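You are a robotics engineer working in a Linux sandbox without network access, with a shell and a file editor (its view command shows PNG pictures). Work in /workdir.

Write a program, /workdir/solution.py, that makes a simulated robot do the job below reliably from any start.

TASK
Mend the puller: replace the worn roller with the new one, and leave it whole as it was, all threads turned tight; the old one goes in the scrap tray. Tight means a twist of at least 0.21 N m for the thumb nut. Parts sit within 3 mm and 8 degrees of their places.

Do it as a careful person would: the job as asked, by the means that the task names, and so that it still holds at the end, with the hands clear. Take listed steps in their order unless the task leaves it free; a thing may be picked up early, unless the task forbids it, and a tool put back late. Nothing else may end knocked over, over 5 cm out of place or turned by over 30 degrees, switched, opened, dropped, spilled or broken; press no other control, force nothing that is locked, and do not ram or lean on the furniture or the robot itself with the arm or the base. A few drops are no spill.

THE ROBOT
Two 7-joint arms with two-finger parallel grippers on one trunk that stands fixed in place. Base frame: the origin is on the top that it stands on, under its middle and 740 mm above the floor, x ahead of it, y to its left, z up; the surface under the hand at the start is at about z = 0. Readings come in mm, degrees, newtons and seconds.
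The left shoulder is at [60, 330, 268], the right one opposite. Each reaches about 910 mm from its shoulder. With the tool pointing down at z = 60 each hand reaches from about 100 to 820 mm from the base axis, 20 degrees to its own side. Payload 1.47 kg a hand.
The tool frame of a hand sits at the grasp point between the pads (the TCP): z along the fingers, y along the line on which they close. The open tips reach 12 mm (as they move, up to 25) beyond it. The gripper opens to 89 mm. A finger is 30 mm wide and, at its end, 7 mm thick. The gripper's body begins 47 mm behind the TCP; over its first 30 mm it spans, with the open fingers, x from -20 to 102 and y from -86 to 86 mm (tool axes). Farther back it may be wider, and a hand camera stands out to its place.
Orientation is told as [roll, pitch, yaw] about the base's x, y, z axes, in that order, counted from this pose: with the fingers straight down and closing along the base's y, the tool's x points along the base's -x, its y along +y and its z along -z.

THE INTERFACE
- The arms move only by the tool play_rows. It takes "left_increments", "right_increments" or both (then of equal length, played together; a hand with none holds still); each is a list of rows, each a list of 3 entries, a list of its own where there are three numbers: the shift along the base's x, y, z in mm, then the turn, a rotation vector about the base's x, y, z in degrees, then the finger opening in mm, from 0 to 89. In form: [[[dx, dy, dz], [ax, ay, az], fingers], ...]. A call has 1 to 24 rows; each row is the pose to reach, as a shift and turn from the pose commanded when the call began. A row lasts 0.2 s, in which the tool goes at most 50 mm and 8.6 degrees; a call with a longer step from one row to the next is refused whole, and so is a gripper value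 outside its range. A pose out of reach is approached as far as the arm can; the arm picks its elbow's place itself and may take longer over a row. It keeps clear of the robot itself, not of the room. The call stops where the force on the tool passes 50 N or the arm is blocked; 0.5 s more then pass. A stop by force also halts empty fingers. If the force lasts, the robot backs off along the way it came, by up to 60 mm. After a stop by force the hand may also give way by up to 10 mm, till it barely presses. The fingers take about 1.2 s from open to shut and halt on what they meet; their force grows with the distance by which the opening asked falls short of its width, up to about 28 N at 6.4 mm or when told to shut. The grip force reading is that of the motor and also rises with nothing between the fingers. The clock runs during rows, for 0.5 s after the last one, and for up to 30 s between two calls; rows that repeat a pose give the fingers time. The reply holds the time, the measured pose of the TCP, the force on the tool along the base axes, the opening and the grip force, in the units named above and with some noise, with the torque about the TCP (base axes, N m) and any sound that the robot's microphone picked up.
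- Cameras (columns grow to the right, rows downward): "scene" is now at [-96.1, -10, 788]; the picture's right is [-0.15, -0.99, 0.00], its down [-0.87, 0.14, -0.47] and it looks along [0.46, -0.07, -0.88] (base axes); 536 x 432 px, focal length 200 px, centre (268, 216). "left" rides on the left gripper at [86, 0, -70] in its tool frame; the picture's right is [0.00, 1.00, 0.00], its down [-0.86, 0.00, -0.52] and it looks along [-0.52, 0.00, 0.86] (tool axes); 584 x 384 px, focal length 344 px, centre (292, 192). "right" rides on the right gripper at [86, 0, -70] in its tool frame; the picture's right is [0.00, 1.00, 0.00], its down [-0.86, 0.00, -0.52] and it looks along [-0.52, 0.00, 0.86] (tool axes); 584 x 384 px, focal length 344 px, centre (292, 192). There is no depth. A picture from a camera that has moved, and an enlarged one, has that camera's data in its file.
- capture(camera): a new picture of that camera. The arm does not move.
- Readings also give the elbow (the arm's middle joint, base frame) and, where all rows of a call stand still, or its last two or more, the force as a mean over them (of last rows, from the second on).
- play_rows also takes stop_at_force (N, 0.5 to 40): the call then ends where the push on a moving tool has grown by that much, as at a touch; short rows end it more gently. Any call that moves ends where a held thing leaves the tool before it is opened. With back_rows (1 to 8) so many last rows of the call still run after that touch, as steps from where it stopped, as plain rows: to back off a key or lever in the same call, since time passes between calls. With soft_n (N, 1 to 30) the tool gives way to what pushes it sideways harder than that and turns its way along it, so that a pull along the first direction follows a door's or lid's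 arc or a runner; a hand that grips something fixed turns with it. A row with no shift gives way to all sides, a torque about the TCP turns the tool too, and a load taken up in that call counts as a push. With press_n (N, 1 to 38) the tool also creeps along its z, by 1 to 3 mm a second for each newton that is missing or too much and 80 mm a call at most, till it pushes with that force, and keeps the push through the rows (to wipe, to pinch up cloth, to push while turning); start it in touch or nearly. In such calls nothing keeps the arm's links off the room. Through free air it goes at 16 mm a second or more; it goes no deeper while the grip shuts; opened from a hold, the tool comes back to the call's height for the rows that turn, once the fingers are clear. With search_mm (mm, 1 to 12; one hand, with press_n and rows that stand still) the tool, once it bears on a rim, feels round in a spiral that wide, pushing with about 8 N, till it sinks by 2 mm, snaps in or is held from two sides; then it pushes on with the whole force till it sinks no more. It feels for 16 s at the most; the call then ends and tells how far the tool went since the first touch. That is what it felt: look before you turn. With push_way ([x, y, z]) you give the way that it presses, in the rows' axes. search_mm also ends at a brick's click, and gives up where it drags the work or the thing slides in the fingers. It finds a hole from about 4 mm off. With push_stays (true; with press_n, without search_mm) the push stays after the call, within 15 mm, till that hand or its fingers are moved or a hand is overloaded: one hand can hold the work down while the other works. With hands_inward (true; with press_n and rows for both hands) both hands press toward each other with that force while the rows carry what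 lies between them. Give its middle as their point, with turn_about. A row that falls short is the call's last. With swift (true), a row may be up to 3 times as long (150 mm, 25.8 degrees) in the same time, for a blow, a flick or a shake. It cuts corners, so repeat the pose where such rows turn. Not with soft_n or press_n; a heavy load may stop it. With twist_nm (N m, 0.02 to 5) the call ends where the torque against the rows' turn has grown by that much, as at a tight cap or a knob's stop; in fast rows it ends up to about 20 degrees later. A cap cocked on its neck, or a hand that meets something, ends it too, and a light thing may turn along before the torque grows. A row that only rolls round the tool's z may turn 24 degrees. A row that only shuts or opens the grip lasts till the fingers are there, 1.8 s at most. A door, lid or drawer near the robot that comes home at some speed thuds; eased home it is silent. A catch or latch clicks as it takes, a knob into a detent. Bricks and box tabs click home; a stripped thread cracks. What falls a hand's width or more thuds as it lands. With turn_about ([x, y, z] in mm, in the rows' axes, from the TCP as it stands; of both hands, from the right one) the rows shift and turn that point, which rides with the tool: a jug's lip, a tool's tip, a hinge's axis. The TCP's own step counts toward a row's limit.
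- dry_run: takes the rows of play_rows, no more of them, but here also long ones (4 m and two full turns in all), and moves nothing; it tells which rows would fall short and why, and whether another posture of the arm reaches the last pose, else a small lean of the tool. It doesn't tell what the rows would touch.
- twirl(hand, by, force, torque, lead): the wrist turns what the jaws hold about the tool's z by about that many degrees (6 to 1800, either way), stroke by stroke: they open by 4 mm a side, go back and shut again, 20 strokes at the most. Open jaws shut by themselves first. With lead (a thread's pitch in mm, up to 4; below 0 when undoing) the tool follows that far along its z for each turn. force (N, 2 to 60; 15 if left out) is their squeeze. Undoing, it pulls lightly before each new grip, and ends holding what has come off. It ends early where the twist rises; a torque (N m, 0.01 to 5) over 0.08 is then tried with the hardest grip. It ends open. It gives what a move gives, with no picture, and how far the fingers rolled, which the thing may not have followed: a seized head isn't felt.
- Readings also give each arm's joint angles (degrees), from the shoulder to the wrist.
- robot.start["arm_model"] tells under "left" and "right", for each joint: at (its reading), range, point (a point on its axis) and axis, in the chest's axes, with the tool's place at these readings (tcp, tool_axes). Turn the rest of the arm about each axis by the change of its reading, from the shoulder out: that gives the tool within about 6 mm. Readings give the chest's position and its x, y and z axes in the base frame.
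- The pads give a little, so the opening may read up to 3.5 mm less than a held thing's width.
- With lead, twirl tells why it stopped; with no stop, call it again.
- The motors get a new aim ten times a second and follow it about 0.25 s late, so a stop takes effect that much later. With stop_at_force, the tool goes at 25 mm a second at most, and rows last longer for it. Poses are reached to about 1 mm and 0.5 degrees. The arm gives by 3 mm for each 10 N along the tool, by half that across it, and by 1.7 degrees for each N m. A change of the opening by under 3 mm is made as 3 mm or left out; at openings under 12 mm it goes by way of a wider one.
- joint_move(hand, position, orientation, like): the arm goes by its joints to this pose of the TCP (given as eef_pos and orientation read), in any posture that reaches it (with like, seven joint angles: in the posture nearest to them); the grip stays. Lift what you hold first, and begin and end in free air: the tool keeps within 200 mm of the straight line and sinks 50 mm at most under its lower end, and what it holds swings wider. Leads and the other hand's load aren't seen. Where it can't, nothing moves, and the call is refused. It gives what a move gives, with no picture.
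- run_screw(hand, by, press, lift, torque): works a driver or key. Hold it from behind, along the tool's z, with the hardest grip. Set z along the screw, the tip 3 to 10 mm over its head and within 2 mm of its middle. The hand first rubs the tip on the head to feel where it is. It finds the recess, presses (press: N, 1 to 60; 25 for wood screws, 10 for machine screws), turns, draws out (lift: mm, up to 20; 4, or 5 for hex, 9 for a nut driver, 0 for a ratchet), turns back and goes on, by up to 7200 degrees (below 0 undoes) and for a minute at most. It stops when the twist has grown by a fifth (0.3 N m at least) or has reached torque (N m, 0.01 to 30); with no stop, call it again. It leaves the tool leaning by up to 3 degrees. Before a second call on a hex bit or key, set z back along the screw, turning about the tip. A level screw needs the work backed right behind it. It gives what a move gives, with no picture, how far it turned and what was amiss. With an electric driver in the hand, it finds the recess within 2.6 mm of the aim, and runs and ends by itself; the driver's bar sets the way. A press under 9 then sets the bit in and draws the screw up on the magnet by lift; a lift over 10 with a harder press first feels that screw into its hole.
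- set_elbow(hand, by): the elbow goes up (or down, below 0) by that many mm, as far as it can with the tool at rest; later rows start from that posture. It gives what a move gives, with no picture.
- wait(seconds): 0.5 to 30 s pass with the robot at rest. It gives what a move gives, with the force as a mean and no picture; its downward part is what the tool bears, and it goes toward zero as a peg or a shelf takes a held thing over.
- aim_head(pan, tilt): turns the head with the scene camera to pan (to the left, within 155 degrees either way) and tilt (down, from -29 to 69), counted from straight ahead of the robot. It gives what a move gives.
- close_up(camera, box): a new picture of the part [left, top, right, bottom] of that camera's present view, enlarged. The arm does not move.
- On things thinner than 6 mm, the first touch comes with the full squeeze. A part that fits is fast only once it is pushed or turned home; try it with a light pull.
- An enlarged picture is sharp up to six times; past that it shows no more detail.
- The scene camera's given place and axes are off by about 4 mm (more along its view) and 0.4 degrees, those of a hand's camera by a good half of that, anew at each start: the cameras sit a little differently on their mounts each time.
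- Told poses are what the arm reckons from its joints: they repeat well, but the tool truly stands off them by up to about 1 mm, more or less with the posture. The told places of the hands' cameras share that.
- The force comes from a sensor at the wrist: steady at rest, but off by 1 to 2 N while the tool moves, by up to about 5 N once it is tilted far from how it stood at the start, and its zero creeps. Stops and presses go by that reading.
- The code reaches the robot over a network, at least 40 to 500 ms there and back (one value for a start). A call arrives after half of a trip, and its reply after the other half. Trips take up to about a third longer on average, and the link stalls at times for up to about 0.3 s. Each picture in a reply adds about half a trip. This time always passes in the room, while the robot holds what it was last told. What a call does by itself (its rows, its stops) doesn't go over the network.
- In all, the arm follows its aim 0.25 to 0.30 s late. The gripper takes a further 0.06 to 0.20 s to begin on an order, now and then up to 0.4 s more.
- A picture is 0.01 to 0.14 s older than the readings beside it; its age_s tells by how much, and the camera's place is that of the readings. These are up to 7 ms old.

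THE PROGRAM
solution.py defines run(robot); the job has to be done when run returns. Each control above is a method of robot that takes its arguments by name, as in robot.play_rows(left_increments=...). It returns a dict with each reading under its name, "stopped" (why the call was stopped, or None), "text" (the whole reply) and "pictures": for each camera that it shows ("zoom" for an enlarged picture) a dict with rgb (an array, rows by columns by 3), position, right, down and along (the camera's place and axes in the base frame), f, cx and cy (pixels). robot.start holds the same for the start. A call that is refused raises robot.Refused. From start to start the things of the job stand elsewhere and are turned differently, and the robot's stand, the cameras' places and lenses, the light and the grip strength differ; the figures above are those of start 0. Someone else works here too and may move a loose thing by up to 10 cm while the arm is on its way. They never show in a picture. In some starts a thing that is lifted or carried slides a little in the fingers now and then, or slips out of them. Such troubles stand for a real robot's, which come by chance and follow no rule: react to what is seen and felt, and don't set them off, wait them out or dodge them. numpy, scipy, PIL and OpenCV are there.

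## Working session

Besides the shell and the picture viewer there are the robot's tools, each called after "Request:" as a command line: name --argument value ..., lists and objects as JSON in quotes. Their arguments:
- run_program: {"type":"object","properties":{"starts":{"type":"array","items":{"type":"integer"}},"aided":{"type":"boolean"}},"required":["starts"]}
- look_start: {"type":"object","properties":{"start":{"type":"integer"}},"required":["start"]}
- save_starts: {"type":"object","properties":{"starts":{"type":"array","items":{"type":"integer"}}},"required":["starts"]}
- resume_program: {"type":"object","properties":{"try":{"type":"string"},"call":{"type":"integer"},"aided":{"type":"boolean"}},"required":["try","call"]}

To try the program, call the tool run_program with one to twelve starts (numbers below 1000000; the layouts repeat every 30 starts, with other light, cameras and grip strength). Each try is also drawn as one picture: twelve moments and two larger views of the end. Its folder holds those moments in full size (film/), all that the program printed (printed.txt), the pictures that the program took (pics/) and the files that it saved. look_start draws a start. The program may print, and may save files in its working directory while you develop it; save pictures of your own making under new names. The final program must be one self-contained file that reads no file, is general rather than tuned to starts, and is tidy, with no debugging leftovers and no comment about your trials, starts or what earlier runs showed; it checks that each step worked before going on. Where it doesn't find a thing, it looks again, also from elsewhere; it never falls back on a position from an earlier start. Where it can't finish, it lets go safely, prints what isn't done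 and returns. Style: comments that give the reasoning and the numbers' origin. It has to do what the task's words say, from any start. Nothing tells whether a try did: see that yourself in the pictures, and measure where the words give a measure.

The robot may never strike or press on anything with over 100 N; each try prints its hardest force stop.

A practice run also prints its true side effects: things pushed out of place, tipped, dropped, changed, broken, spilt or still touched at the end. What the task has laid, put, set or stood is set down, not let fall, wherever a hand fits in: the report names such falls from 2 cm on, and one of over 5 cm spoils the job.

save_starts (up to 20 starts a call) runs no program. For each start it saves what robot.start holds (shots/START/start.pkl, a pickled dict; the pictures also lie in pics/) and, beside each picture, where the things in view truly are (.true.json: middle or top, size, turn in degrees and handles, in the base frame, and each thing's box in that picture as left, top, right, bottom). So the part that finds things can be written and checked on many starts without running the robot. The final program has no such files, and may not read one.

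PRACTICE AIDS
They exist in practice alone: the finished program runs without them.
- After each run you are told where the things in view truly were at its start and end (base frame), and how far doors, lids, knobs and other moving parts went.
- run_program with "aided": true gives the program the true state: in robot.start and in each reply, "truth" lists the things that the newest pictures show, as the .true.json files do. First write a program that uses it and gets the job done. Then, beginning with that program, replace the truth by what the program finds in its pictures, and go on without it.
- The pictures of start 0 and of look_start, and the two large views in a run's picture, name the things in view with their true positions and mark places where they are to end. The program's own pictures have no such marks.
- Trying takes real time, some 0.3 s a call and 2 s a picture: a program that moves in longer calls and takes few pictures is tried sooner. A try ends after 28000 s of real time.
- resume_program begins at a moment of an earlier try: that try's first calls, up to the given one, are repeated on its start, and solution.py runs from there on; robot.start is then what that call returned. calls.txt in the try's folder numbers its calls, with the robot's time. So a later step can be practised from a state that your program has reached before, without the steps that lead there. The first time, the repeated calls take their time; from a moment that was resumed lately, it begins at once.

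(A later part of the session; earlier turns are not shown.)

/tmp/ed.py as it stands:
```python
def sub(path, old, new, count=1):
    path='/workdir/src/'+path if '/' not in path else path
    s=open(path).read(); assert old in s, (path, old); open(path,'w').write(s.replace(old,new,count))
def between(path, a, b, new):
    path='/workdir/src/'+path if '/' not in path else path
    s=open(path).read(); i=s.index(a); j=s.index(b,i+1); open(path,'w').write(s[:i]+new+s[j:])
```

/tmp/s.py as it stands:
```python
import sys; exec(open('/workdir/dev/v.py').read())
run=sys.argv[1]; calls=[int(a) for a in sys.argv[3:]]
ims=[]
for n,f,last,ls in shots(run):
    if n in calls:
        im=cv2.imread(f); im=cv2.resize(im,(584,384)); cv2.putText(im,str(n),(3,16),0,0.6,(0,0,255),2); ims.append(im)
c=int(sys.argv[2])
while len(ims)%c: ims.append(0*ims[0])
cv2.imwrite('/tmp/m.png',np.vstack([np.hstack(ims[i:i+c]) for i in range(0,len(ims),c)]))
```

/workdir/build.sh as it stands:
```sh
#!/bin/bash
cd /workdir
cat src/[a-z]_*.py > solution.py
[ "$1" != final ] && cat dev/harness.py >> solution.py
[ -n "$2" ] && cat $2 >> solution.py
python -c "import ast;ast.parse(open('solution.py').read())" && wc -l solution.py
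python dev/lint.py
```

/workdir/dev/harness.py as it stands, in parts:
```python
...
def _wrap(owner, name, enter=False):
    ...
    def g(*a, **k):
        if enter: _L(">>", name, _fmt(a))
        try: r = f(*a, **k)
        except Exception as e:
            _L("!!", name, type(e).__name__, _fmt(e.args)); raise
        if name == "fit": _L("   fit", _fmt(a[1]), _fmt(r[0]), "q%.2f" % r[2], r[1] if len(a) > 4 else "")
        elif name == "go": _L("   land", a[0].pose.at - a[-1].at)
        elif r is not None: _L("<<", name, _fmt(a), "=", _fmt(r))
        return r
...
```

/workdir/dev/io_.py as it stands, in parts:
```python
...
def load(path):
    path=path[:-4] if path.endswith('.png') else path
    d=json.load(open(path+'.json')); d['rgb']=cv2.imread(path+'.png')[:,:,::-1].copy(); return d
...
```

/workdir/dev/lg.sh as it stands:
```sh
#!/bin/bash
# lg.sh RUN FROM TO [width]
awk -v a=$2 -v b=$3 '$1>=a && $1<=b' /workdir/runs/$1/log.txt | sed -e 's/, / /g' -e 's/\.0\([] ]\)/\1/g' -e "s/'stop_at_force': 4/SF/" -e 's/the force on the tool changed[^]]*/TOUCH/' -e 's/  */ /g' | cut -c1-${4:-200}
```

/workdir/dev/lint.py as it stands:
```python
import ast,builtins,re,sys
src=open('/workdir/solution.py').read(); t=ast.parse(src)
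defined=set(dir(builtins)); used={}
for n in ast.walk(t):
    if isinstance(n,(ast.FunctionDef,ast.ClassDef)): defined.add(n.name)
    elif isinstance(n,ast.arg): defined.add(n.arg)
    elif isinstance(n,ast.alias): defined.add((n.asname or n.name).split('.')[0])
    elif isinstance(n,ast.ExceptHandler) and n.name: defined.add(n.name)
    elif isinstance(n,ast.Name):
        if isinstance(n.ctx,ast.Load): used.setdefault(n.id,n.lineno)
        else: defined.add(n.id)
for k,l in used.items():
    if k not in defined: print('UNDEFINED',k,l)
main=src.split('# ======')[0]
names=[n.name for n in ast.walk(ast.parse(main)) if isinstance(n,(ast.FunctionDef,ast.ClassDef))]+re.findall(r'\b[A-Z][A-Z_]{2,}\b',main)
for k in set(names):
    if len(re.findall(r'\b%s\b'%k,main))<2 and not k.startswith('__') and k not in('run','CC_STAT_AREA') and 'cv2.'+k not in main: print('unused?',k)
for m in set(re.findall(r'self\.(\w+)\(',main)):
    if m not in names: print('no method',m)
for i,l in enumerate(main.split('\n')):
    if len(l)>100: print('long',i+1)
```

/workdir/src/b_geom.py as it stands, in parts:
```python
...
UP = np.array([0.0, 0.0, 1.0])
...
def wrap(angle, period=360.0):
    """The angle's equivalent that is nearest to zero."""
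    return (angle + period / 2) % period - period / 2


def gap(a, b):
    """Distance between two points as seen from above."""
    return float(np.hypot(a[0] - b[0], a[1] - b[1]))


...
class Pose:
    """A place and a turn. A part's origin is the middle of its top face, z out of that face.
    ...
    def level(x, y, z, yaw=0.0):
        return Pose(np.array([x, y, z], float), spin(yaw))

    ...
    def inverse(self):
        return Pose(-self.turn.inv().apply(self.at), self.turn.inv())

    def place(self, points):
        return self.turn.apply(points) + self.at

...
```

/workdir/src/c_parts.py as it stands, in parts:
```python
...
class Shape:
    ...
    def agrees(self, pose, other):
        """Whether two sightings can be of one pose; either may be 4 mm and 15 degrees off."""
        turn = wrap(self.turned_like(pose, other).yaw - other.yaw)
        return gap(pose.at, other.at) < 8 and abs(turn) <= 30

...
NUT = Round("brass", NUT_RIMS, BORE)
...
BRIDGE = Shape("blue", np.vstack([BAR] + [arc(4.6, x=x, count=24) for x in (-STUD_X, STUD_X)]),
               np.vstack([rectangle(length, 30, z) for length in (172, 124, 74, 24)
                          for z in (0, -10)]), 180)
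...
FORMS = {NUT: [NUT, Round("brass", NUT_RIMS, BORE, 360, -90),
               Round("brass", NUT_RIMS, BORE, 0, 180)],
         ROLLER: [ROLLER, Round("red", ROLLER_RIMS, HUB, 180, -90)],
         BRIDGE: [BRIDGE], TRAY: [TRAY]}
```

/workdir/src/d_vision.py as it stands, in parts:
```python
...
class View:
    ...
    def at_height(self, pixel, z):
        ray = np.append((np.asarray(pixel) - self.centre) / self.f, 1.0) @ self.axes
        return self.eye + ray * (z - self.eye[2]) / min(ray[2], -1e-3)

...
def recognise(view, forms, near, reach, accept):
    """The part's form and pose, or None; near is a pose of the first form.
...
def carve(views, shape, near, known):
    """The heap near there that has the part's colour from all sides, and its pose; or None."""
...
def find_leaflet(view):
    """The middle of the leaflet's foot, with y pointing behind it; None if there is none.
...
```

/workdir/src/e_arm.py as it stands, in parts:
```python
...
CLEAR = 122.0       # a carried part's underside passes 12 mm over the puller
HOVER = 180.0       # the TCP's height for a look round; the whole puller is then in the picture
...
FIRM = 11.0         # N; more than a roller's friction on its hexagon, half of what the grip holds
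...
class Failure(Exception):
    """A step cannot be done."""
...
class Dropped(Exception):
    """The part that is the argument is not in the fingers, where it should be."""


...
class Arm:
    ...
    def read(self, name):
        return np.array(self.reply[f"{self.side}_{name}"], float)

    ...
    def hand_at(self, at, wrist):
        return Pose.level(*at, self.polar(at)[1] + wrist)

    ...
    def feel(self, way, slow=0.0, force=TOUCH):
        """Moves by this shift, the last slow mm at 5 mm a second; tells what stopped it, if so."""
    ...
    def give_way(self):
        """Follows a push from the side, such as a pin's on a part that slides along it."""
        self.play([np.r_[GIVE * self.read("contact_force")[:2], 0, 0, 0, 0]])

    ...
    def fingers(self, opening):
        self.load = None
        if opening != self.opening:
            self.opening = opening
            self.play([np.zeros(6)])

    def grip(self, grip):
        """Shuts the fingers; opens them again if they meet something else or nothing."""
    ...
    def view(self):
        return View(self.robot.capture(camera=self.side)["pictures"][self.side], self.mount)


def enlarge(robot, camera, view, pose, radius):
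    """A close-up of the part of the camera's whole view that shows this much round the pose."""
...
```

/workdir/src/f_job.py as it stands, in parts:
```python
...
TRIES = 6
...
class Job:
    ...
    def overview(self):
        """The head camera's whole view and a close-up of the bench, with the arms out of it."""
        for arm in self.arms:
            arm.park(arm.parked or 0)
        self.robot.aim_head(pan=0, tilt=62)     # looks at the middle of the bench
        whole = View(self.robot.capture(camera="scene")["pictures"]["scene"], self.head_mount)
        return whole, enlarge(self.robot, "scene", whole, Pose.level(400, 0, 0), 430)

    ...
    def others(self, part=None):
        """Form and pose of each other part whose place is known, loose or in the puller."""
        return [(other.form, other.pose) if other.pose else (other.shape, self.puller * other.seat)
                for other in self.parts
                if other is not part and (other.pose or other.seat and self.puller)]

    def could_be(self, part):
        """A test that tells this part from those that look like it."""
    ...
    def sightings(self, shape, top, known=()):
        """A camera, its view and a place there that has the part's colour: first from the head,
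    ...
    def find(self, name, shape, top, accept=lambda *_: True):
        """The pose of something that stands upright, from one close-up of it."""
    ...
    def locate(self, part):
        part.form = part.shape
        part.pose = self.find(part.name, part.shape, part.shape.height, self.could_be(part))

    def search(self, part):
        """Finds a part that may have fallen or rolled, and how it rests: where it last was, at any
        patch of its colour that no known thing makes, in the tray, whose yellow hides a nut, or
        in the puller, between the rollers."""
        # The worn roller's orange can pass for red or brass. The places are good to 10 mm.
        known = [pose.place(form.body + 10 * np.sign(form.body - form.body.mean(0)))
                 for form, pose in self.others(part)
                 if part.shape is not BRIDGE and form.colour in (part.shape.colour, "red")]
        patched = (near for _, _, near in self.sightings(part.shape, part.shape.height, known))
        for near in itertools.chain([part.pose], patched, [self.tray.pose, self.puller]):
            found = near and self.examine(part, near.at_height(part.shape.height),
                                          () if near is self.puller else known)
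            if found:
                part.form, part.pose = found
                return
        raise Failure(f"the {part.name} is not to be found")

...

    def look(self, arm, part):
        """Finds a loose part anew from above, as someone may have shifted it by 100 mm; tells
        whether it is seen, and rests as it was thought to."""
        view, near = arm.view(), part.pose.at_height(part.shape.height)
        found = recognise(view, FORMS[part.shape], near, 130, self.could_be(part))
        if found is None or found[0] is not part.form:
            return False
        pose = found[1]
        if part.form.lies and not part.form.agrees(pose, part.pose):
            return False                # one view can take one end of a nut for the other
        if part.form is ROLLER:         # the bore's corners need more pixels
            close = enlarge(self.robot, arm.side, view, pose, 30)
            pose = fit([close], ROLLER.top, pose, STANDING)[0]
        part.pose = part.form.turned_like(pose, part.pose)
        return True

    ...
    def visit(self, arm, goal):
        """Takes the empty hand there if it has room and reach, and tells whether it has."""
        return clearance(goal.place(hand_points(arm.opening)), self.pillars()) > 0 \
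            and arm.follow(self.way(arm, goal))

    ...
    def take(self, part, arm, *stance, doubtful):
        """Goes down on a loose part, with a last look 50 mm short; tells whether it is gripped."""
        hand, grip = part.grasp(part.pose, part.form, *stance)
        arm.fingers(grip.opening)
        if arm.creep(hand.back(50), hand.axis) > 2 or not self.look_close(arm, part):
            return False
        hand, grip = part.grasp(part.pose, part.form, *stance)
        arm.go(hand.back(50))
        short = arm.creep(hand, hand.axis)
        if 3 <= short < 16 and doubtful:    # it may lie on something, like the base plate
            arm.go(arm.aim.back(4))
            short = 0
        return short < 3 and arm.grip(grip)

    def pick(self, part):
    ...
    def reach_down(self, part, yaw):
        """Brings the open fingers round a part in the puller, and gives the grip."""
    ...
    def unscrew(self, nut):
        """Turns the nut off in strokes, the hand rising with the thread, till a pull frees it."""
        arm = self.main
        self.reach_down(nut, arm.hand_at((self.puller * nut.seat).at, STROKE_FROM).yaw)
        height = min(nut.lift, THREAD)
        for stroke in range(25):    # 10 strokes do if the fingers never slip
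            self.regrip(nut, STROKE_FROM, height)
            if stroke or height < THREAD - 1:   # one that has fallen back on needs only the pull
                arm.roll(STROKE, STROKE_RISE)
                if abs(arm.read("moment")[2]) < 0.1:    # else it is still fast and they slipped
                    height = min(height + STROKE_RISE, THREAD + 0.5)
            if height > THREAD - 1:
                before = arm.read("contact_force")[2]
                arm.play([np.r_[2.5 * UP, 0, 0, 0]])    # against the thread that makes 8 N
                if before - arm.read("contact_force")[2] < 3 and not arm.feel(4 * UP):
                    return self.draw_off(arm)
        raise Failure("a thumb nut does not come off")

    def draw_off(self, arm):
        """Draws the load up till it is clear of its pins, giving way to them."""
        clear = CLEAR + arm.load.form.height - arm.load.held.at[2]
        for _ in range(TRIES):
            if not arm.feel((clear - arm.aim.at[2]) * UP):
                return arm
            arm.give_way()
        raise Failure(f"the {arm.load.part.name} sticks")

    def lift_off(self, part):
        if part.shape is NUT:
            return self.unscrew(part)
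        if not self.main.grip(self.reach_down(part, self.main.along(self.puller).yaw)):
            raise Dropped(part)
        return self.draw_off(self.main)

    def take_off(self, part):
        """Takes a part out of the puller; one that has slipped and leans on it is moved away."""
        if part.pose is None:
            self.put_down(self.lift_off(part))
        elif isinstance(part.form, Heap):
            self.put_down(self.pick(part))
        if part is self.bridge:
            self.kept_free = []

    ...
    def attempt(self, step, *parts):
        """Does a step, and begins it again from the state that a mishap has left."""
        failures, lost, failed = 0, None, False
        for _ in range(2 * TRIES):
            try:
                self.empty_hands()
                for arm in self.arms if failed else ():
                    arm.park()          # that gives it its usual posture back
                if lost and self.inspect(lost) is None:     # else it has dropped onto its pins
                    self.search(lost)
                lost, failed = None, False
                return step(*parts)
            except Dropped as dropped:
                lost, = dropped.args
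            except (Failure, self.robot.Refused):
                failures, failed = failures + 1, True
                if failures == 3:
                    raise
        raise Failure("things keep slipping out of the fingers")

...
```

```bash
cd /workdir && cat > /tmp/e1.py <<'E'
exec(open('/tmp/ed.py').read())
between('f_job.py','    def search(self, part):','    def look(self, arm, part):','''    def bulks(self, part, *colours):
        """Points round each other thing that has the part's colour or one of these; the places
        are good to 10 mm."""
        return [pose.place(form.body + 10 * np.sign(form.body - form.body.mean(0)))
                for form, pose in self.others(part) if form.colour in (part.shape.colour, *colours)]

    def search(self, part):
        """Finds a part that may have fallen or rolled, and how it rests: where it last was, at any
        patch of its colour that no known thing makes, in the tray, whose yellow hides a nut, or
        in the nip on either side of the rollers."""
        # The worn roller's orange can pass for red or brass.
        known = self.bulks(part) if part.shape is BRIDGE else self.bulks(part, "red")
        patched = (near for _, _, near in self.sightings(part.shape, part.shape.height, known))
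        nips = [self.puller * Pose.level(0, side, 0) for side in (30, -30)]
        for near in filter(None, itertools.chain([part.pose], patched, [self.tray.pose], nips)):
            found = self.examine(part, near.at_height(part.shape.height),
                                 known if gap(near.at, self.puller.at) > 45 else self.bulks(part))
            if found:
                part.form, part.pose = found
                return
        raise Failure(f"the {part.name} is not to be found")

    def examine(self, part, near, known):
        """The form and pose on which two views of the place agree; else a heap there, or None."""
        views, accept = self.views_round(near), self.could_be(part)
        finds = [recognise(view, FORMS[part.shape], near, 90, accept) for view in views]
        for (form, a), (other, b) in itertools.combinations(filter(None, finds), 2):
            if form is other and form.agrees(a, b):
                return form, Pose((a.at + b.at) / 2, a.turn)
        return carve(views, part.shape, near, known)

    def views_round(self, near):
        """Close-ups of a place from up to three sides, if may be with the puller not in between.

        The camera stands 170 mm out; the line of sight passes the bridge's height 45 mm out.
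        """
        options, views = [], []
        for arm, wrist in itertools.product(self.arms, (60, 180, 300, 240, 120)):
            over = arm.hand_at(near.at_height(HOVER + 60).at, wrist)
            along, across, _ = np.abs(self.puller.inverse().place(over.place([-45, 0, 0])))
            rank = along < 95 and across < 25, gap(arm.shoulder, near.at) - 300 * (arm is self.main)
            options.append((rank, arm, over * Pose.level(-85, 0, 0)))
        for _, arm, hand in sorted(options, key=lambda option: option[0]):
            if len(views) < 3 and all(abs(wrap(hand.yaw - view.hand.yaw)) > 45 for view in views) \\
                    and self.visit(arm, hand):
                views.append(enlarge(self.robot, arm.side, arm.view(), near, 110))
        return views

''')
sub('f_job.py','''        return short < 3 and arm.grip(grip)
''','''        if short < 3 and arm.grip(grip) and doubtful and arm.feel(15 * UP, force=FIRM):
            arm.fingers(grip.opening)       # it is wedged in, or no loose part at all
        return arm.load is not None
''')
sub('f_job.py','''                if before - arm.read("contact_force")[2] < 3 and not arm.feel(4 * UP):
                    return self.draw_off(arm)
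''','''                if before - arm.read("contact_force")[2] < 3 and self.draw_off(arm):
                    return
''')
between('f_job.py','    def draw_off(self, arm):','    def take_off(self, part):','''    def draw_off(self, arm):
        """Draws the load up, giving way to its pins; tells whether it has come clear of them."""
        clear = CLEAR + arm.load.form.height - arm.load.held.at[2]
        for _ in range(TRIES):
            if not arm.feel((clear - arm.aim.at[2]) * UP):
                return True
            arm.give_way()
        return False

    def lift_off(self, part):
        """Grips a part in the puller, lifts it out and gives the arm that holds it."""
        arm = self.main
        if part.shape is NUT:
            self.unscrew(part)
        elif not arm.grip(self.reach_down(part, arm.along(self.puller).yaw)):
            raise Dropped(part)
        elif not self.draw_off(arm):
            raise Failure(f"the {part.name} sticks")
        return arm

''')
sub('e_arm.py','''    """The part that is the argument is not in the fingers, where it should be."""
''','''    """A part is not in the fingers, where it should be."""

    def __init__(self, part):
        super().__init__(f"the {part.name} has left the fingers")
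        self.part = part
''')
sub('f_job.py','lost, = dropped.args','lost = dropped.part')
E
python /tmp/e1.py; grep -n "Dropped" dev/*.py | head
```

```text
dev/inject.py:15:        raise Dropped(part)
dev/slips.py:12:        m=re.match(r' *(\d+) .*!! \w+ Dropped \((.*)\)',l)
```

```bash
cd /workdir && sed -i 's|_L("!!", name, type(e).__name__, _fmt(e.args)); raise|_L("!!", name, type(e).__name__, _fmt((e.part,) if isinstance(e, Dropped) else e.args)); raise|' dev/harness.py && cat > dev/exp_nip.py <<'E'


def _run(robot):
    job = Job(robot)
    job.main = arm = job.arms[1]
    arm.opening = 64.0
    x = robot.start["right_eef_pos"][0]
    if x > 260: job.puller, arm.mount, lost = Pose.level(280.42, 9.73, 94, 89.9), np.array([1.11, 0.13, -2.7, -0.03, 0.14, 0.1]), job.nuts[0]
    else: job.puller, arm.mount, lost = Pose.level(230.48, 60.44, 94, 89.8), np.array([-0.57, -0.3, -3.31, 0, -0.14, -0.13]), job.nuts[1]
    job.leaflet = find_leaflet(job.overview()[1])
    job.locate(job.tray); job.locate(job.new)
    if lost is job.nuts[1]:
        job.nuts[0].pose = job.find("nut", NUT, 16); job.nuts[0].form = NUT
    job.search(lost)
    job.attempt(job.take_off, lost)
    job.search(lost)
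E
./build.sh dev dev/exp_nip.py; dev/lg.sh 028_start11 125 143 200 | grep -v " fit "; grep -n "" runs/031_start58/calls.txt | sed -n 165,171p
```

```text
1695 solution.py
 125 243.4 play r 10 [0 0 -2.5] [0 0 -230] 40.4 -> [230.3 -11.2 127.5] [-0.2 -0.4 126.8] F [-0.1 0.1 0.3] M 0 w 40 j137 [-90 152 122] 
 126 244.9 play r 1 [0 0 0] [0 0 0] 0 -> [230.5 -11.2 127.4] [-0.2 -0.4 126.8] F [0.6 0.3 0.3] M 0 w 28.3 j137 [-90 152 122] 
 127 247.5 play r 10 [0 0 0.8] [0 0 230] 0 -> [231.3 -12.2 128] [-0.1 -0.4 -3] F [2.4 -0.3 -0.2] M -0.01 w 27.6 j137 [-53 115 -90] 
 128 248.4 play r 1 [0 0 2.5] [0 0 0] 0 -> [231.3 -12.2 128] [-0.1 -0.4 -3] F [4.2 4 -7] M -0.01 w 27.6 j137 [-53 115 -90] 
 129 250.1 play r 1 [0 0 0] [0 0 0] 40.4 -> [231.3 -12.2 127.9] [-0.1 -0.4 -3] F [-0.1 0.1 0.1] M 0.01 w 40 j137 [-53 115 -90] 
 130 252.7 play r 10 [0 0 -2.5] [0 0 -230] 40.4 -> [230 -11 128.1] [0 -0.2 126.7] F [0.1 0.1 0.3] M 0 w 40 j137 [-89 151 122] 
 131 254.2 play r 1 [0 0 0] [0 0 0] 0 -> [230.1 -10.8 128.2] [0 -0.2 126.9] F [1.2 1 0.3] M 0 w 28.9 j137 [-89 151 122] 
 132 256.8 play r 10 [0 0 0.8] [0 0 230] 0 -> [230.8 -12 128.9] [0.1 -0.4 -3] F [2.2 -0.8 0] M 0 w 28.1 j137 [-51 114 -88] 
 133 257.7 play r 1 [0 0 2.5] [0 0 0] 0 -> [230.6 -12.2 131.3] [0 -0.4 -3.1] F [2.4 0.2 -1.7] M 0 w 28.1 j137 [-51 114 -88] 
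 133 257.7 >> draw_off ( right)
 134 259.1 play r 1 [0 0 17.5] [0 0 0] 0 {SF.0} -> [230.2 -11.5 149.9] [0.1 -0.3 -3.3] F [-0.4 0.2 -0.6] M 0 w 28.1 j137 [-53 117 -88] 
 134 259.1 << draw_off ( right) = right
 134 259.1 << unscrew ( thumb nut) = right
 134 259.1 << lift_off ( thumb nut) = right
 134 259.1 >> put_down ( right)
 135 259.1 dry right every row is in reach
 136 266.4 play r 11 [-71.8 62 0] [-0 0 -77.8] 42.4 -> [158.2 50.3 149.5] [-0.1 -0.2 -81.1] F [0 0.2 0.1] M 0 w 42.1 j137 [-53 130 -13] ['heard: thud']
 136 266.4 !! INJECT thumb nut <158.49 50.32 149.00 y-81 t0.0>
 137 268 play r 1 [0 0 0] [0 0 0] 0 -> [158.3 50.2 149.3] [-0.1 -0.2 -81] F [0.1 -0.1 0] M -0.01 w 0 j137 [-53 130 -13] 
 137 268 !! go Dropped (thumb nut)
 137 268 !! put_down Dropped (thumb nut)
 137 268 !! take_off Dropped (thumb nut)
 138 269.9 play r 1 [0 0 0] [0 0 0] 64 -> [158.3 50.2 149.2] [-0.1 -0.2 -81] F [-0.1 0 0.2] M -0.01 w 64 j137 [-53 130 -13] 
 139 270.7 play r 1 [0 0 31] [0 0 0] 64 -> [158.7 50.4 180.1] [-0.1 -0.1 -81] F [0 0.2 0.1] M 0 w 64 j137 [-54 131 -11] 
 139 270.7 >> inspect ( thumb nut)
 140 272 play r 3 [71.7 -61.9 0] [-0 0 -9.3] 64 -> [230.5 -11.7 180.2] [-0.2 -0.2 -90.3] F [0.2 0.2 0.1] M 0 w 64 j137 [-66 131 -8] 
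 140 272 land [ 0.31 -0.15 0.2 ]
 141 272 capture {'camera': 'right'} thumb nut [139 -81 8] y-67 t0; thumb nut [205 61 28] y-17 t102
 141 272 >> search ( thumb nut)
 142 274.2 play r 5 [0 0 149.9] [0 0 0] 64 -> [229.6 -11.9 330] [-0.1 -0.3 -90.1] F [0 0.1 -0.1] M 0 w 64 j137 [-66 141 -9] 
 143 274.2 dry right every row is in reach
165:165 316.4 s play_rows
166:166 319.2 s play_rows
167:167 319.6 s capture
168:168 322.7 s play_rows
169:169 323.1 s capture
170:170 325.2 s play_rows
171:171 325.6 s dry_run
```

Request:
resume_program --try "031_start58" --call 168

```text
start 58: the program ran to its end; ended at 633 s after 170 calls; force stops 1, the hardest at 52 N; side effects: none; picture: runs/032_start58/film.png
truly, at the start (base frame, mm): knurled roller middle [280.0, -13.0, 52.0], turned -90.0 degrees; new roller middle [345.0, 281.0, 30.0], turned -57.0 degrees; bearing bridge middle [280.0, 10.0, 89.0], turned -90.0 degrees; thumb nut middle [280.0, 82.0, 102.0], turned -90.0 degrees; thumb nut middle [280.0, -62.0, 102.0], turned -90.0 degrees; worn roller middle [280.0, 33.0, 52.0], turned -90.0 degrees; scrap tray top [310.0, -260.0, 4.0], turned -94.0 degrees; film puller leaflet middle [551.0, -44.0, 133.0], turned -73.0 degrees; scrap tray middle [310.0, -260.0, 20.0], turned -94.0 degrees
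truly, at the end (base frame, mm): knurled roller middle [280.0, -13.0, 52.0], turned -90.0 degrees; new roller middle [345.0, 281.0, 30.0], turned -57.0 degrees; bearing bridge middle [279.0, 10.0, 89.0], turned -90.0 degrees; thumb nut middle [124.0, -4.0, 8.0], turned 84.0 degrees; thumb nut middle [280.0, -62.0, 102.0], turned -89.0 degrees; worn roller middle [280.0, 33.0, 52.0], turned -90.0 degrees; scrap tray top [310.0, -260.0, 4.0], turned -94.0 degrees; hinge rod middle [199.0, 1039.0, 19.0], turned -90.0 degrees; hinge rod middle [233.0, 1039.0, 19.0], turned -90.0 degrees; hinge rod middle [267.0, 1039.0, 19.0], turned -90.0 degrees; hinge rod middle [301.0, 1039.0, 19.0], turned -90.0 degrees; rod rest middle [250.0, 1045.0, 10.0], turned -90.0 degrees
t=632 calls=170
```

Request:
resume_program --try "028_start11" --call 140

```text
start 11: the program ran to its end; ended at 1659 s after 735 calls; force stops 0; side effects: none; picture: runs/033_start11/film.png
truly, at the start (base frame, mm): knurled roller middle [230.0, 37.0, 52.0], turned -90.0 degrees; new roller middle [276.0, 317.0, 30.0], turned -110.0 degrees; bearing bridge middle [230.0, 60.0, 89.0], turned -90.0 degrees; thumb nut middle [230.0, 132.0, 102.0], turned -90.0 degrees; thumb nut middle [230.0, -12.0, 102.0], turned -90.0 degrees; worn roller middle [230.0, 83.0, 52.0], turned -90.0 degrees; scrap tray top [260.0, -210.0, 4.0], turned -94.0 degrees; film puller leaflet middle [524.0, 141.0, 133.0], turned -80.0 degrees; scrap tray middle [260.0, -210.0, 20.0], turned -94.0 degrees
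truly, at the end (base frame, mm): knurled roller middle [230.0, 38.0, 52.0], turned -90.0 degrees; new roller middle [276.0, 317.0, 30.0], turned -110.0 degrees; bearing bridge middle [230.0, 60.0, 89.0], turned -90.0 degrees; thumb nut middle [139.0, -82.0, 8.0], turned -67.0 degrees; thumb nut middle [220.0, 1.0, 26.0], turned 53.0 degrees; worn roller middle [230.0, 83.0, 52.0], turned -90.0 degrees; scrap tray top [260.0, -210.0, 4.0], turned -94.0 degrees; scrap tray middle [260.0, -210.0, 20.0], turned -94.0 degrees; film puller leaflet middle [524.0, 141.0, 133.0], turned -80.0 degrees
t=1658 calls=735
```

```bash
cd /workdir; grep -v " fit \| land \| dry \|<< sink\|<< creep" runs/032_start58/log.txt | grep ">>\|<<\|!!\|stopped\|heard" | sed -e 's/, / /g' -e 's/  */ /g' -e 's/(array[^)]*)//' | cut -c1-190 | head -90
```

```text
 11 345.4 << find_leaflet (view) = <465.00 -78.00 0.00 y-73.4 t0.0>
 11 345.4 >> locate ( scrap tray)
 11 345.4 >> find ( scrap tray TRAY 40.00 fn)
 15 347.7 << recognise (view (TRAY) <315.84 -275.56 40.00 y0.0 t0.0> 45 fn) = (TRAY <308.27 -262.38 40.00 y86.2 t0.0>)
 15 347.7 << find ( scrap tray TRAY 40.00 fn) = <308.27 -262.38 40.00 y86.2 t0.0>
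 15 347.7 >> locate ( new roller)
 15 347.7 >> find ( new roller ROLLER 60.00 fn)
 19 350.8 << recognise (view (ROLLER) <345.68 272.88 60.00 y0.0 t0.0> 45 fn) = (ROLLER <345.90 272.88 60.00 y3.2 t0.0>)
 19 350.8 << find ( new roller ROLLER 60.00 fn) = <345.90 272.88 60.00 y3.2 t0.0>
 19 350.8 >> search ( thumb nut)
 19 350.8 >> bulks ( thumb nut red)
 19 350.8 << bulks ( thumb nut red) = 
 22 353.7 >> examine ( thumb nut <339.46 88.66 16.00 y0.0 t0.0> )
 22 353.7 >> views_round ( <339.46 88.66 16.00 y0.0 t0.0>)
 36 375.9 << views_round ( <339.46 88.66 16.00 y0.0 t0.0>) = (view view view)
 36 375.9 << carve ((view view view) NUT <339.46 88.66 16.00 y0.0 t0.0> ) = (Heapbrass <275.08 86.55 123.13 y-148.3 t0.0>)
 36 375.9 << examine ( thumb nut <339.46 88.66 16.00 y0.0 t0.0> ) = (Heapbrass <275.08 86.55 123.13 y-148.3 t0.0>)
 36 375.9 >> take_off ( thumb nut)
 36 375.9 >> pick ( thumb nut)
 36 375.9 >> approach ( thumb nut ())
 38 382.7 << approach ( thumb nut ()) = (right 60 -15 0)
 39 382.7 << look ( right thumb nut) = False
 39 382.7 >> search ( thumb nut)
 39 382.7 >> bulks ( thumb nut red)
 39 382.7 << bulks ( thumb nut red) = 
 39 382.7 >> examine ( thumb nut <275.08 86.55 16.00 y-148.3 t0.0> )
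 39 382.7 >> views_round ( <275.08 86.55 16.00 y-148.3 t0.0>)
 52 397.7 << views_round ( <275.08 86.55 16.00 y-148.3 t0.0>) = (view view view)
 52 397.7 << carve ((view view view) NUT <275.08 86.55 16.00 y-148.3 t0.0> ) = (Heapbrass <292.52 80.03 125.74 y144.1 t0.0>)
 52 397.7 << examine ( thumb nut <275.08 86.55 16.00 y-148.3 t0.0> ) = (Heapbrass <292.52 80.03 125.74 y144.1 t0.0>)
 52 397.7 >> approach ( thumb nut ())
 54 407.2 << approach ( thumb nut ()) = (right 60 0 1)
 54 407.2 >> take ( thumb nut right 60 0 1)
 57 412.5 << look_close ( right thumb nut) = True
 62 425.4 << take ( thumb nut right 60 0 1) = False
 63 426.7 >> search ( thumb nut)
 63 426.7 >> bulks ( thumb nut red)
 63 426.7 << bulks ( thumb nut red) = 
 63 426.7 >> examine ( thumb nut <292.52 80.03 16.00 y144.1 t0.0> )
 63 426.7 >> views_round ( <292.52 80.03 16.00 y144.1 t0.0>)
 76 443.0 << views_round ( <292.52 80.03 16.00 y144.1 t0.0>) = (view view view)
 76 443.0 << carve ((view view view) NUT <292.52 80.03 16.00 y144.1 t0.0> ) = (Heapbrass <279.79 82.73 134.79 y-160.2 t0.0>)
 76 443.0 << examine ( thumb nut <292.52 80.03 16.00 y144.1 t0.0> ) = (Heapbrass <279.79 82.73 134.79 y-160.2 t0.0>)
 76 443.0 >> approach ( thumb nut ((right 60 0 1)))
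 78 453.3 << approach ( thumb nut ((right 60 0 1))) = (right 30 0 0)
 78 453.3 >> take ( thumb nut right 30 0 0)
 81 457.0 << look_close ( right thumb nut) = True
 86 469.5 play r 1 [0.0 0.0 15.0] [0.0 0.0 0.0] 0 {'stop_at_force': 11.0} -> [280.1 82.1 123.7] [0.2 0.0 -130.1] F [0.5 -0.4 0.1] M -0.01 w 28.6 j137 [-68 129 3] ['stops so far: 1 the hardes
 87 471.2 << take ( thumb nut right 30 0 0) = False
 88 472.4 >> search ( thumb nut)
 88 472.4 >> bulks ( thumb nut red)
 88 472.4 << bulks ( thumb nut red) = 
 88 472.4 >> examine ( thumb nut <279.79 82.73 16.00 y-160.2 t0.0> )
 88 472.4 >> views_round ( <279.79 82.73 16.00 y-160.2 t0.0>)
 101 485.1 << views_round ( <279.79 82.73 16.00 y-160.2 t0.0>) = (view view view)
 101 485.1 << carve ((view view view) NUT <279.79 82.73 16.00 y-160.2 t0.0> ) = (Heapbrass <289.46 82.02 134.15 y147.4 t0.0>)
 101 485.1 << examine ( thumb nut <279.79 82.73 16.00 y-160.2 t0.0> ) = (Heapbrass <289.46 82.02 134.15 y147.4 t0.0>)
 101 485.1 >> approach ( thumb nut ((right 60 0 1) (right 30 0 0)))
 103 494.8 << approach ( thumb nut ((right 60 0 1) (right 30 0 0))) = (right 30 0 1)
 103 494.8 >> take ( thumb nut right 30 0 1)
 106 499.9 << look_close ( right thumb nut) = True
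 111 513.5 << take ( thumb nut right 30 0 1) = False
 112 514.9 !! go OutOfReach (the right arm does not reach [309. 79. 180.])
 112 514.9 !! pick OutOfReach (the right arm does not reach [309. 79. 180.])
 112 514.9 !! take_off OutOfReach (the right arm does not reach [309. 79. 180.])
 119 534.7 >> take_off ( thumb nut)
 119 534.7 >> pick ( thumb nut)
 119 534.7 >> approach ( thumb nut ())
 123 548.0 << approach ( thumb nut ()) = (right 30 0 1)
 124 548.0 << look ( right thumb nut) = False
 124 548.0 >> search ( thumb nut)
 124 548.0 >> bulks ( thumb nut red)
 124 548.0 << bulks ( thumb nut red) = 
 124 548.0 >> examine ( thumb nut <289.46 82.02 16.00 y147.4 t0.0> )
 124 548.0 >> views_round ( <289.46 82.02 16.00 y147.4 t0.0>)
 137 565.2 << views_round ( <289.46 82.02 16.00 y147.4 t0.0>) = (view view view)
 137 565.2 << carve ((view view view) NUT <289.46 82.02 16.00 y147.4 t0.0> ) = (Heapbrass <278.96 82.66 132.25 y-160.4 t0.0>)
 137 565.2 << examine ( thumb nut <289.46 82.02 16.00 y147.4 t0.0> ) = (Heapbrass <278.96 82.66 132.25 y-160.4 t0.0>)
 137 565.2 >> approach ( thumb nut ())
 139 575.4 << approach ( thumb nut ()) = (right 30 0 0)
 139 575.4 >> take ( thumb nut right 30 0 0)
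 142 578.9 << look_close ( right thumb nut) = True
 147 591.6 << take ( thumb nut right 30 0 0) = True
 147 591.6 << pick ( thumb nut) = right
 147 591.6 >> put_down ( right)
 150 596.7 >> set_down ( right <136.50 -1.03 36.08 y-73.6 t25.0>)
 154 612.5 play r 18 [-0.0 -0.0 -52.0] [0.0 0.0 0.0] 0 {'stop_at_force': 4.0} -> [136.4 -1.1 30.5] [-25.1 0.0 -73.9] F [0.4 -0.2 0.7] M -0.03 w 27.5 j137 [-56 123 -73] ['stops so far: 1 the 
 156 615.9 << set_down ( right <136.50 -1.03 36.08 y-73.6 t25.0>) = True
 156 615.9 >> search ( thumb nut)
 156 615.9 >> bulks ( thumb nut red)
```

```bash
cd /workdir && for r in "58 63" "82 87" "107 112" "143 148"; do dev/lg.sh 032_start58 $r 330 | grep "play"; echo; done; python /tmp/s.py 032_start58 3 28 32 36 44 48 52 68 72 76 93 97 101
```

```text
 58 414 play r 1 [-0.2 -0.1 0] [-0 0 0.1] 63.3146 -> [303.4 85.3 163.3] [-0.1 0.1 -156] F [0.2 0.2 0.1] M -0.01 w 63.6 j137 [-50 104 17] ['stops so far: 1 the hardest at 52 N']
 59 417 play r 11 [-0 -0 -10.1] [0 0 0] 63.3146 {SF.0} -> [303.6 84.9 152.4] [-0.1 0.1 -156] F [-0.2 0 0.1] M -0.01 w 63.6 j137 [-51 106 16] ['stops so far: 1 the hardest at 52 N']
 60 421.7 play r 19 [-0 -0 -40] [0 0 0] 63.3146 {SF.0} -> [303.7 84.9 112.6] [-0.1 0.1 -156] F [0.2 0.1 0] M 0 w 63.6 j137 [-56 112 12] ['stops so far: 1 the hardest at 52 N']
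 61 423.5 play r 1 [0 0 0] [0 0 0] 0 -> [306.4 98.6 118] [-1.7 2 -155.6] F [10.4 27.5 -3.8] M -0.29 w 4.1 j137 [-57 112 12] ['stops so far: 1 the hardest at 52 N']
 62 425.4 play r 1 [0 0 0] [0 0 0] 63.3146 -> [303 84.9 112.5] [0 0 -155.9] F [0.2 0.1 -0.2] M 0 w 62.9 j137 [-56 112 12] ['stops so far: 1 the hardest at 52 N']
 63 426.7 play r 2 [0 -0 67.5] [-0 -0 -0] 63.3146 -> [303.4 84.9 179.5] [0 0 -155.9] F [-0.1 0 -0.2] M -0.01 w 62.9 j137 [-48 102 18] ['stops so far: 1 the hardest at 52 N']

 82 458.6 play r 1 [0.1 -0.2 0] [0.1 0 0.1] 51.0264 -> [279.8 83.2 173.7] [0.2 -0.2 -130.4] F [-0.1 0.4 -0.2] M -0.01 w 50.7 j137 [-68 129 9] ['stops so far: 1 the hardest at 52 N']
 83 461.7 play r 11 [-0 -0 -10.1] [0 0 0] 51.0264 {SF.0} -> [279.9 82.4 163.3] [0.1 0 -130.1] F [0.2 0.3 -0.1] M -0.01 w 50.7 j137 [-68 129 8] ['stops so far: 1 the hardest at 52 N']
 84 466.3 play r 19 [-0 -0 -40] [0 0 0] 51.0264 {SF.0} -> [280.1 82.6 123.4] [0.1 0 -130.1] F [0.2 0.3 0.1] M -0.01 w 50.7 j137 [-69 130 3] ['stops so far: 1 the hardest at 52 N']
 85 468.2 play r 1 [0 0 0] [0 0 0] 0 -> [280.5 82 123.8] [0.2 0 -130.2] F [1.9 -1.6 0.4] M -0.03 w 28.9 j137 [-69 130 3] ['stops so far: 1 the hardest at 52 N']
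 86 469.5 play r 1 [0 0 15] [0 0 0] 0 {'stop_at_force': 11.0} -> [280.1 82.1 123.7] [0.2 0 -130.1] F [0.5 -0.4 0.1] M -0.01 w 28.6 j137 [-68 129 3] ['stops so far: 1 the hardest at 52 N' "stopped in row 1 (right hand): TOUCH]
 87 471.2 play r 1 [0 0 0] [0 0 0] 48.9 -> [280.1 82.3 123.4] [0.2 0 -130.1] F [0.1 0.2 0.1] M -0.01 w 48.3 j137 [-68 129 3] ['stops so far: 1 the hardest at 52 N']

 107 501.4 play r 1 [0.1 -0 0] [-0 0 0] 55.0159 -> [301.7 81.7 166] [0 0 177.4] F [0.3 0.2 0] M 0 w 54.4 j137 [-64 121 54] ['stops so far: 1 the hardest at 52 N']
 108 504.5 play r 11 [-0 -0 -10.1] [0 0 0] 55.0159 {SF.0} -> [301.4 81.5 155.2] [0.1 0 177.4] F [0.3 0.3 0.2] M -0.01 w 54.4 j137 [-64 122 53] ['stops so far: 1 the hardest at 52 N']
 109 509 play r 18 [-0 -0 -40] [0 0 0] 55.0159 {SF.0} -> [301.8 81.5 115.8] [0.1 0 177.4] F [0.1 0 0.1] M -0.01 w 54.4 j137 [-67 124 48] ['stops so far: 1 the hardest at 52 N']
 110 511.1 play r 1 [0 0 0] [0 0 0] 0 -> [309.4 79.1 118.1] [-0.3 0.4 176.8] F [12.8 -2.2 2.1] M 0.01 w 0 j137 [-67 124 48] ['stops so far: 1 the hardest at 52 N']
 111 513.5 play r 1 [0 0 0] [0 0 0] 55.0159 -> [309.4 79.5 117.9] [-0.4 0.4 176.8] F [0.1 0.3 0] M -0.01 w 54.7 j137 [-67 124 48] ['stops so far: 1 the hardest at 52 N']
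 112 514.9 play r 2 [-0.4 -0.3 61.9] [-0 -0 -0] 55.0159 -> [301.1 80.7 177.9] [-0.2 0.2 177.4] F [0.2 0.1 -0.2] M -0.01 w 54.7 j137 [-59 117 55] ['stops so far: 1 the hardest at 52 N']

 143 580.5 play r 1 [-0.2 0.2 0] [0 -0 -0] 49.9421 -> [279.2 82.4 173.7] [0 -0.1 -130.5] F [0.1 0.1 0.2] M -0.01 w 49.6 j137 [-61 122 8] ['stops so far: 1 the hardest at 52 N']
 144 583.6 play r 11 [-0 -0 -10] [0 0 0] 49.9421 {SF.0} -> [279.1 82.7 163.1] [0 -0.1 -130.5] F [0 0.2 0.2] M -0.01 w 49.6 j137 [-61 122 7] ['stops so far: 1 the hardest at 52 N']
 145 588.4 play r 19 [-0 -0 -40] [0 0 0] 49.9421 {SF.0} -> [279.4 82.4 123.5] [0 -0.1 -130.5] F [0 0.2 0] M -0.01 w 49.6 j137 [-66 126 2] ['stops so far: 1 the hardest at 52 N']
 146 590.1 play r 1 [0 0 0] [0 0 0] 0 -> [280.1 81.8 123.7] [0.1 -0.1 -130.6] F [1.4 -2 0.5] M -0.01 w 27.5 j137 [-66 126 2] ['stops so far: 1 the hardest at 52 N']
 147 591.6 play r 1 [0 0 15] [0 0 0] 0 {'stop_at_force': 11.0} -> [278.8 82.4 138.3] [0 -0.1 -130.5] F [0.4 -0.1 -0.9] M -0.02 w 27.5 j137 [-64 125 4] ['stops so far: 1 the hardest at 52 N']
```

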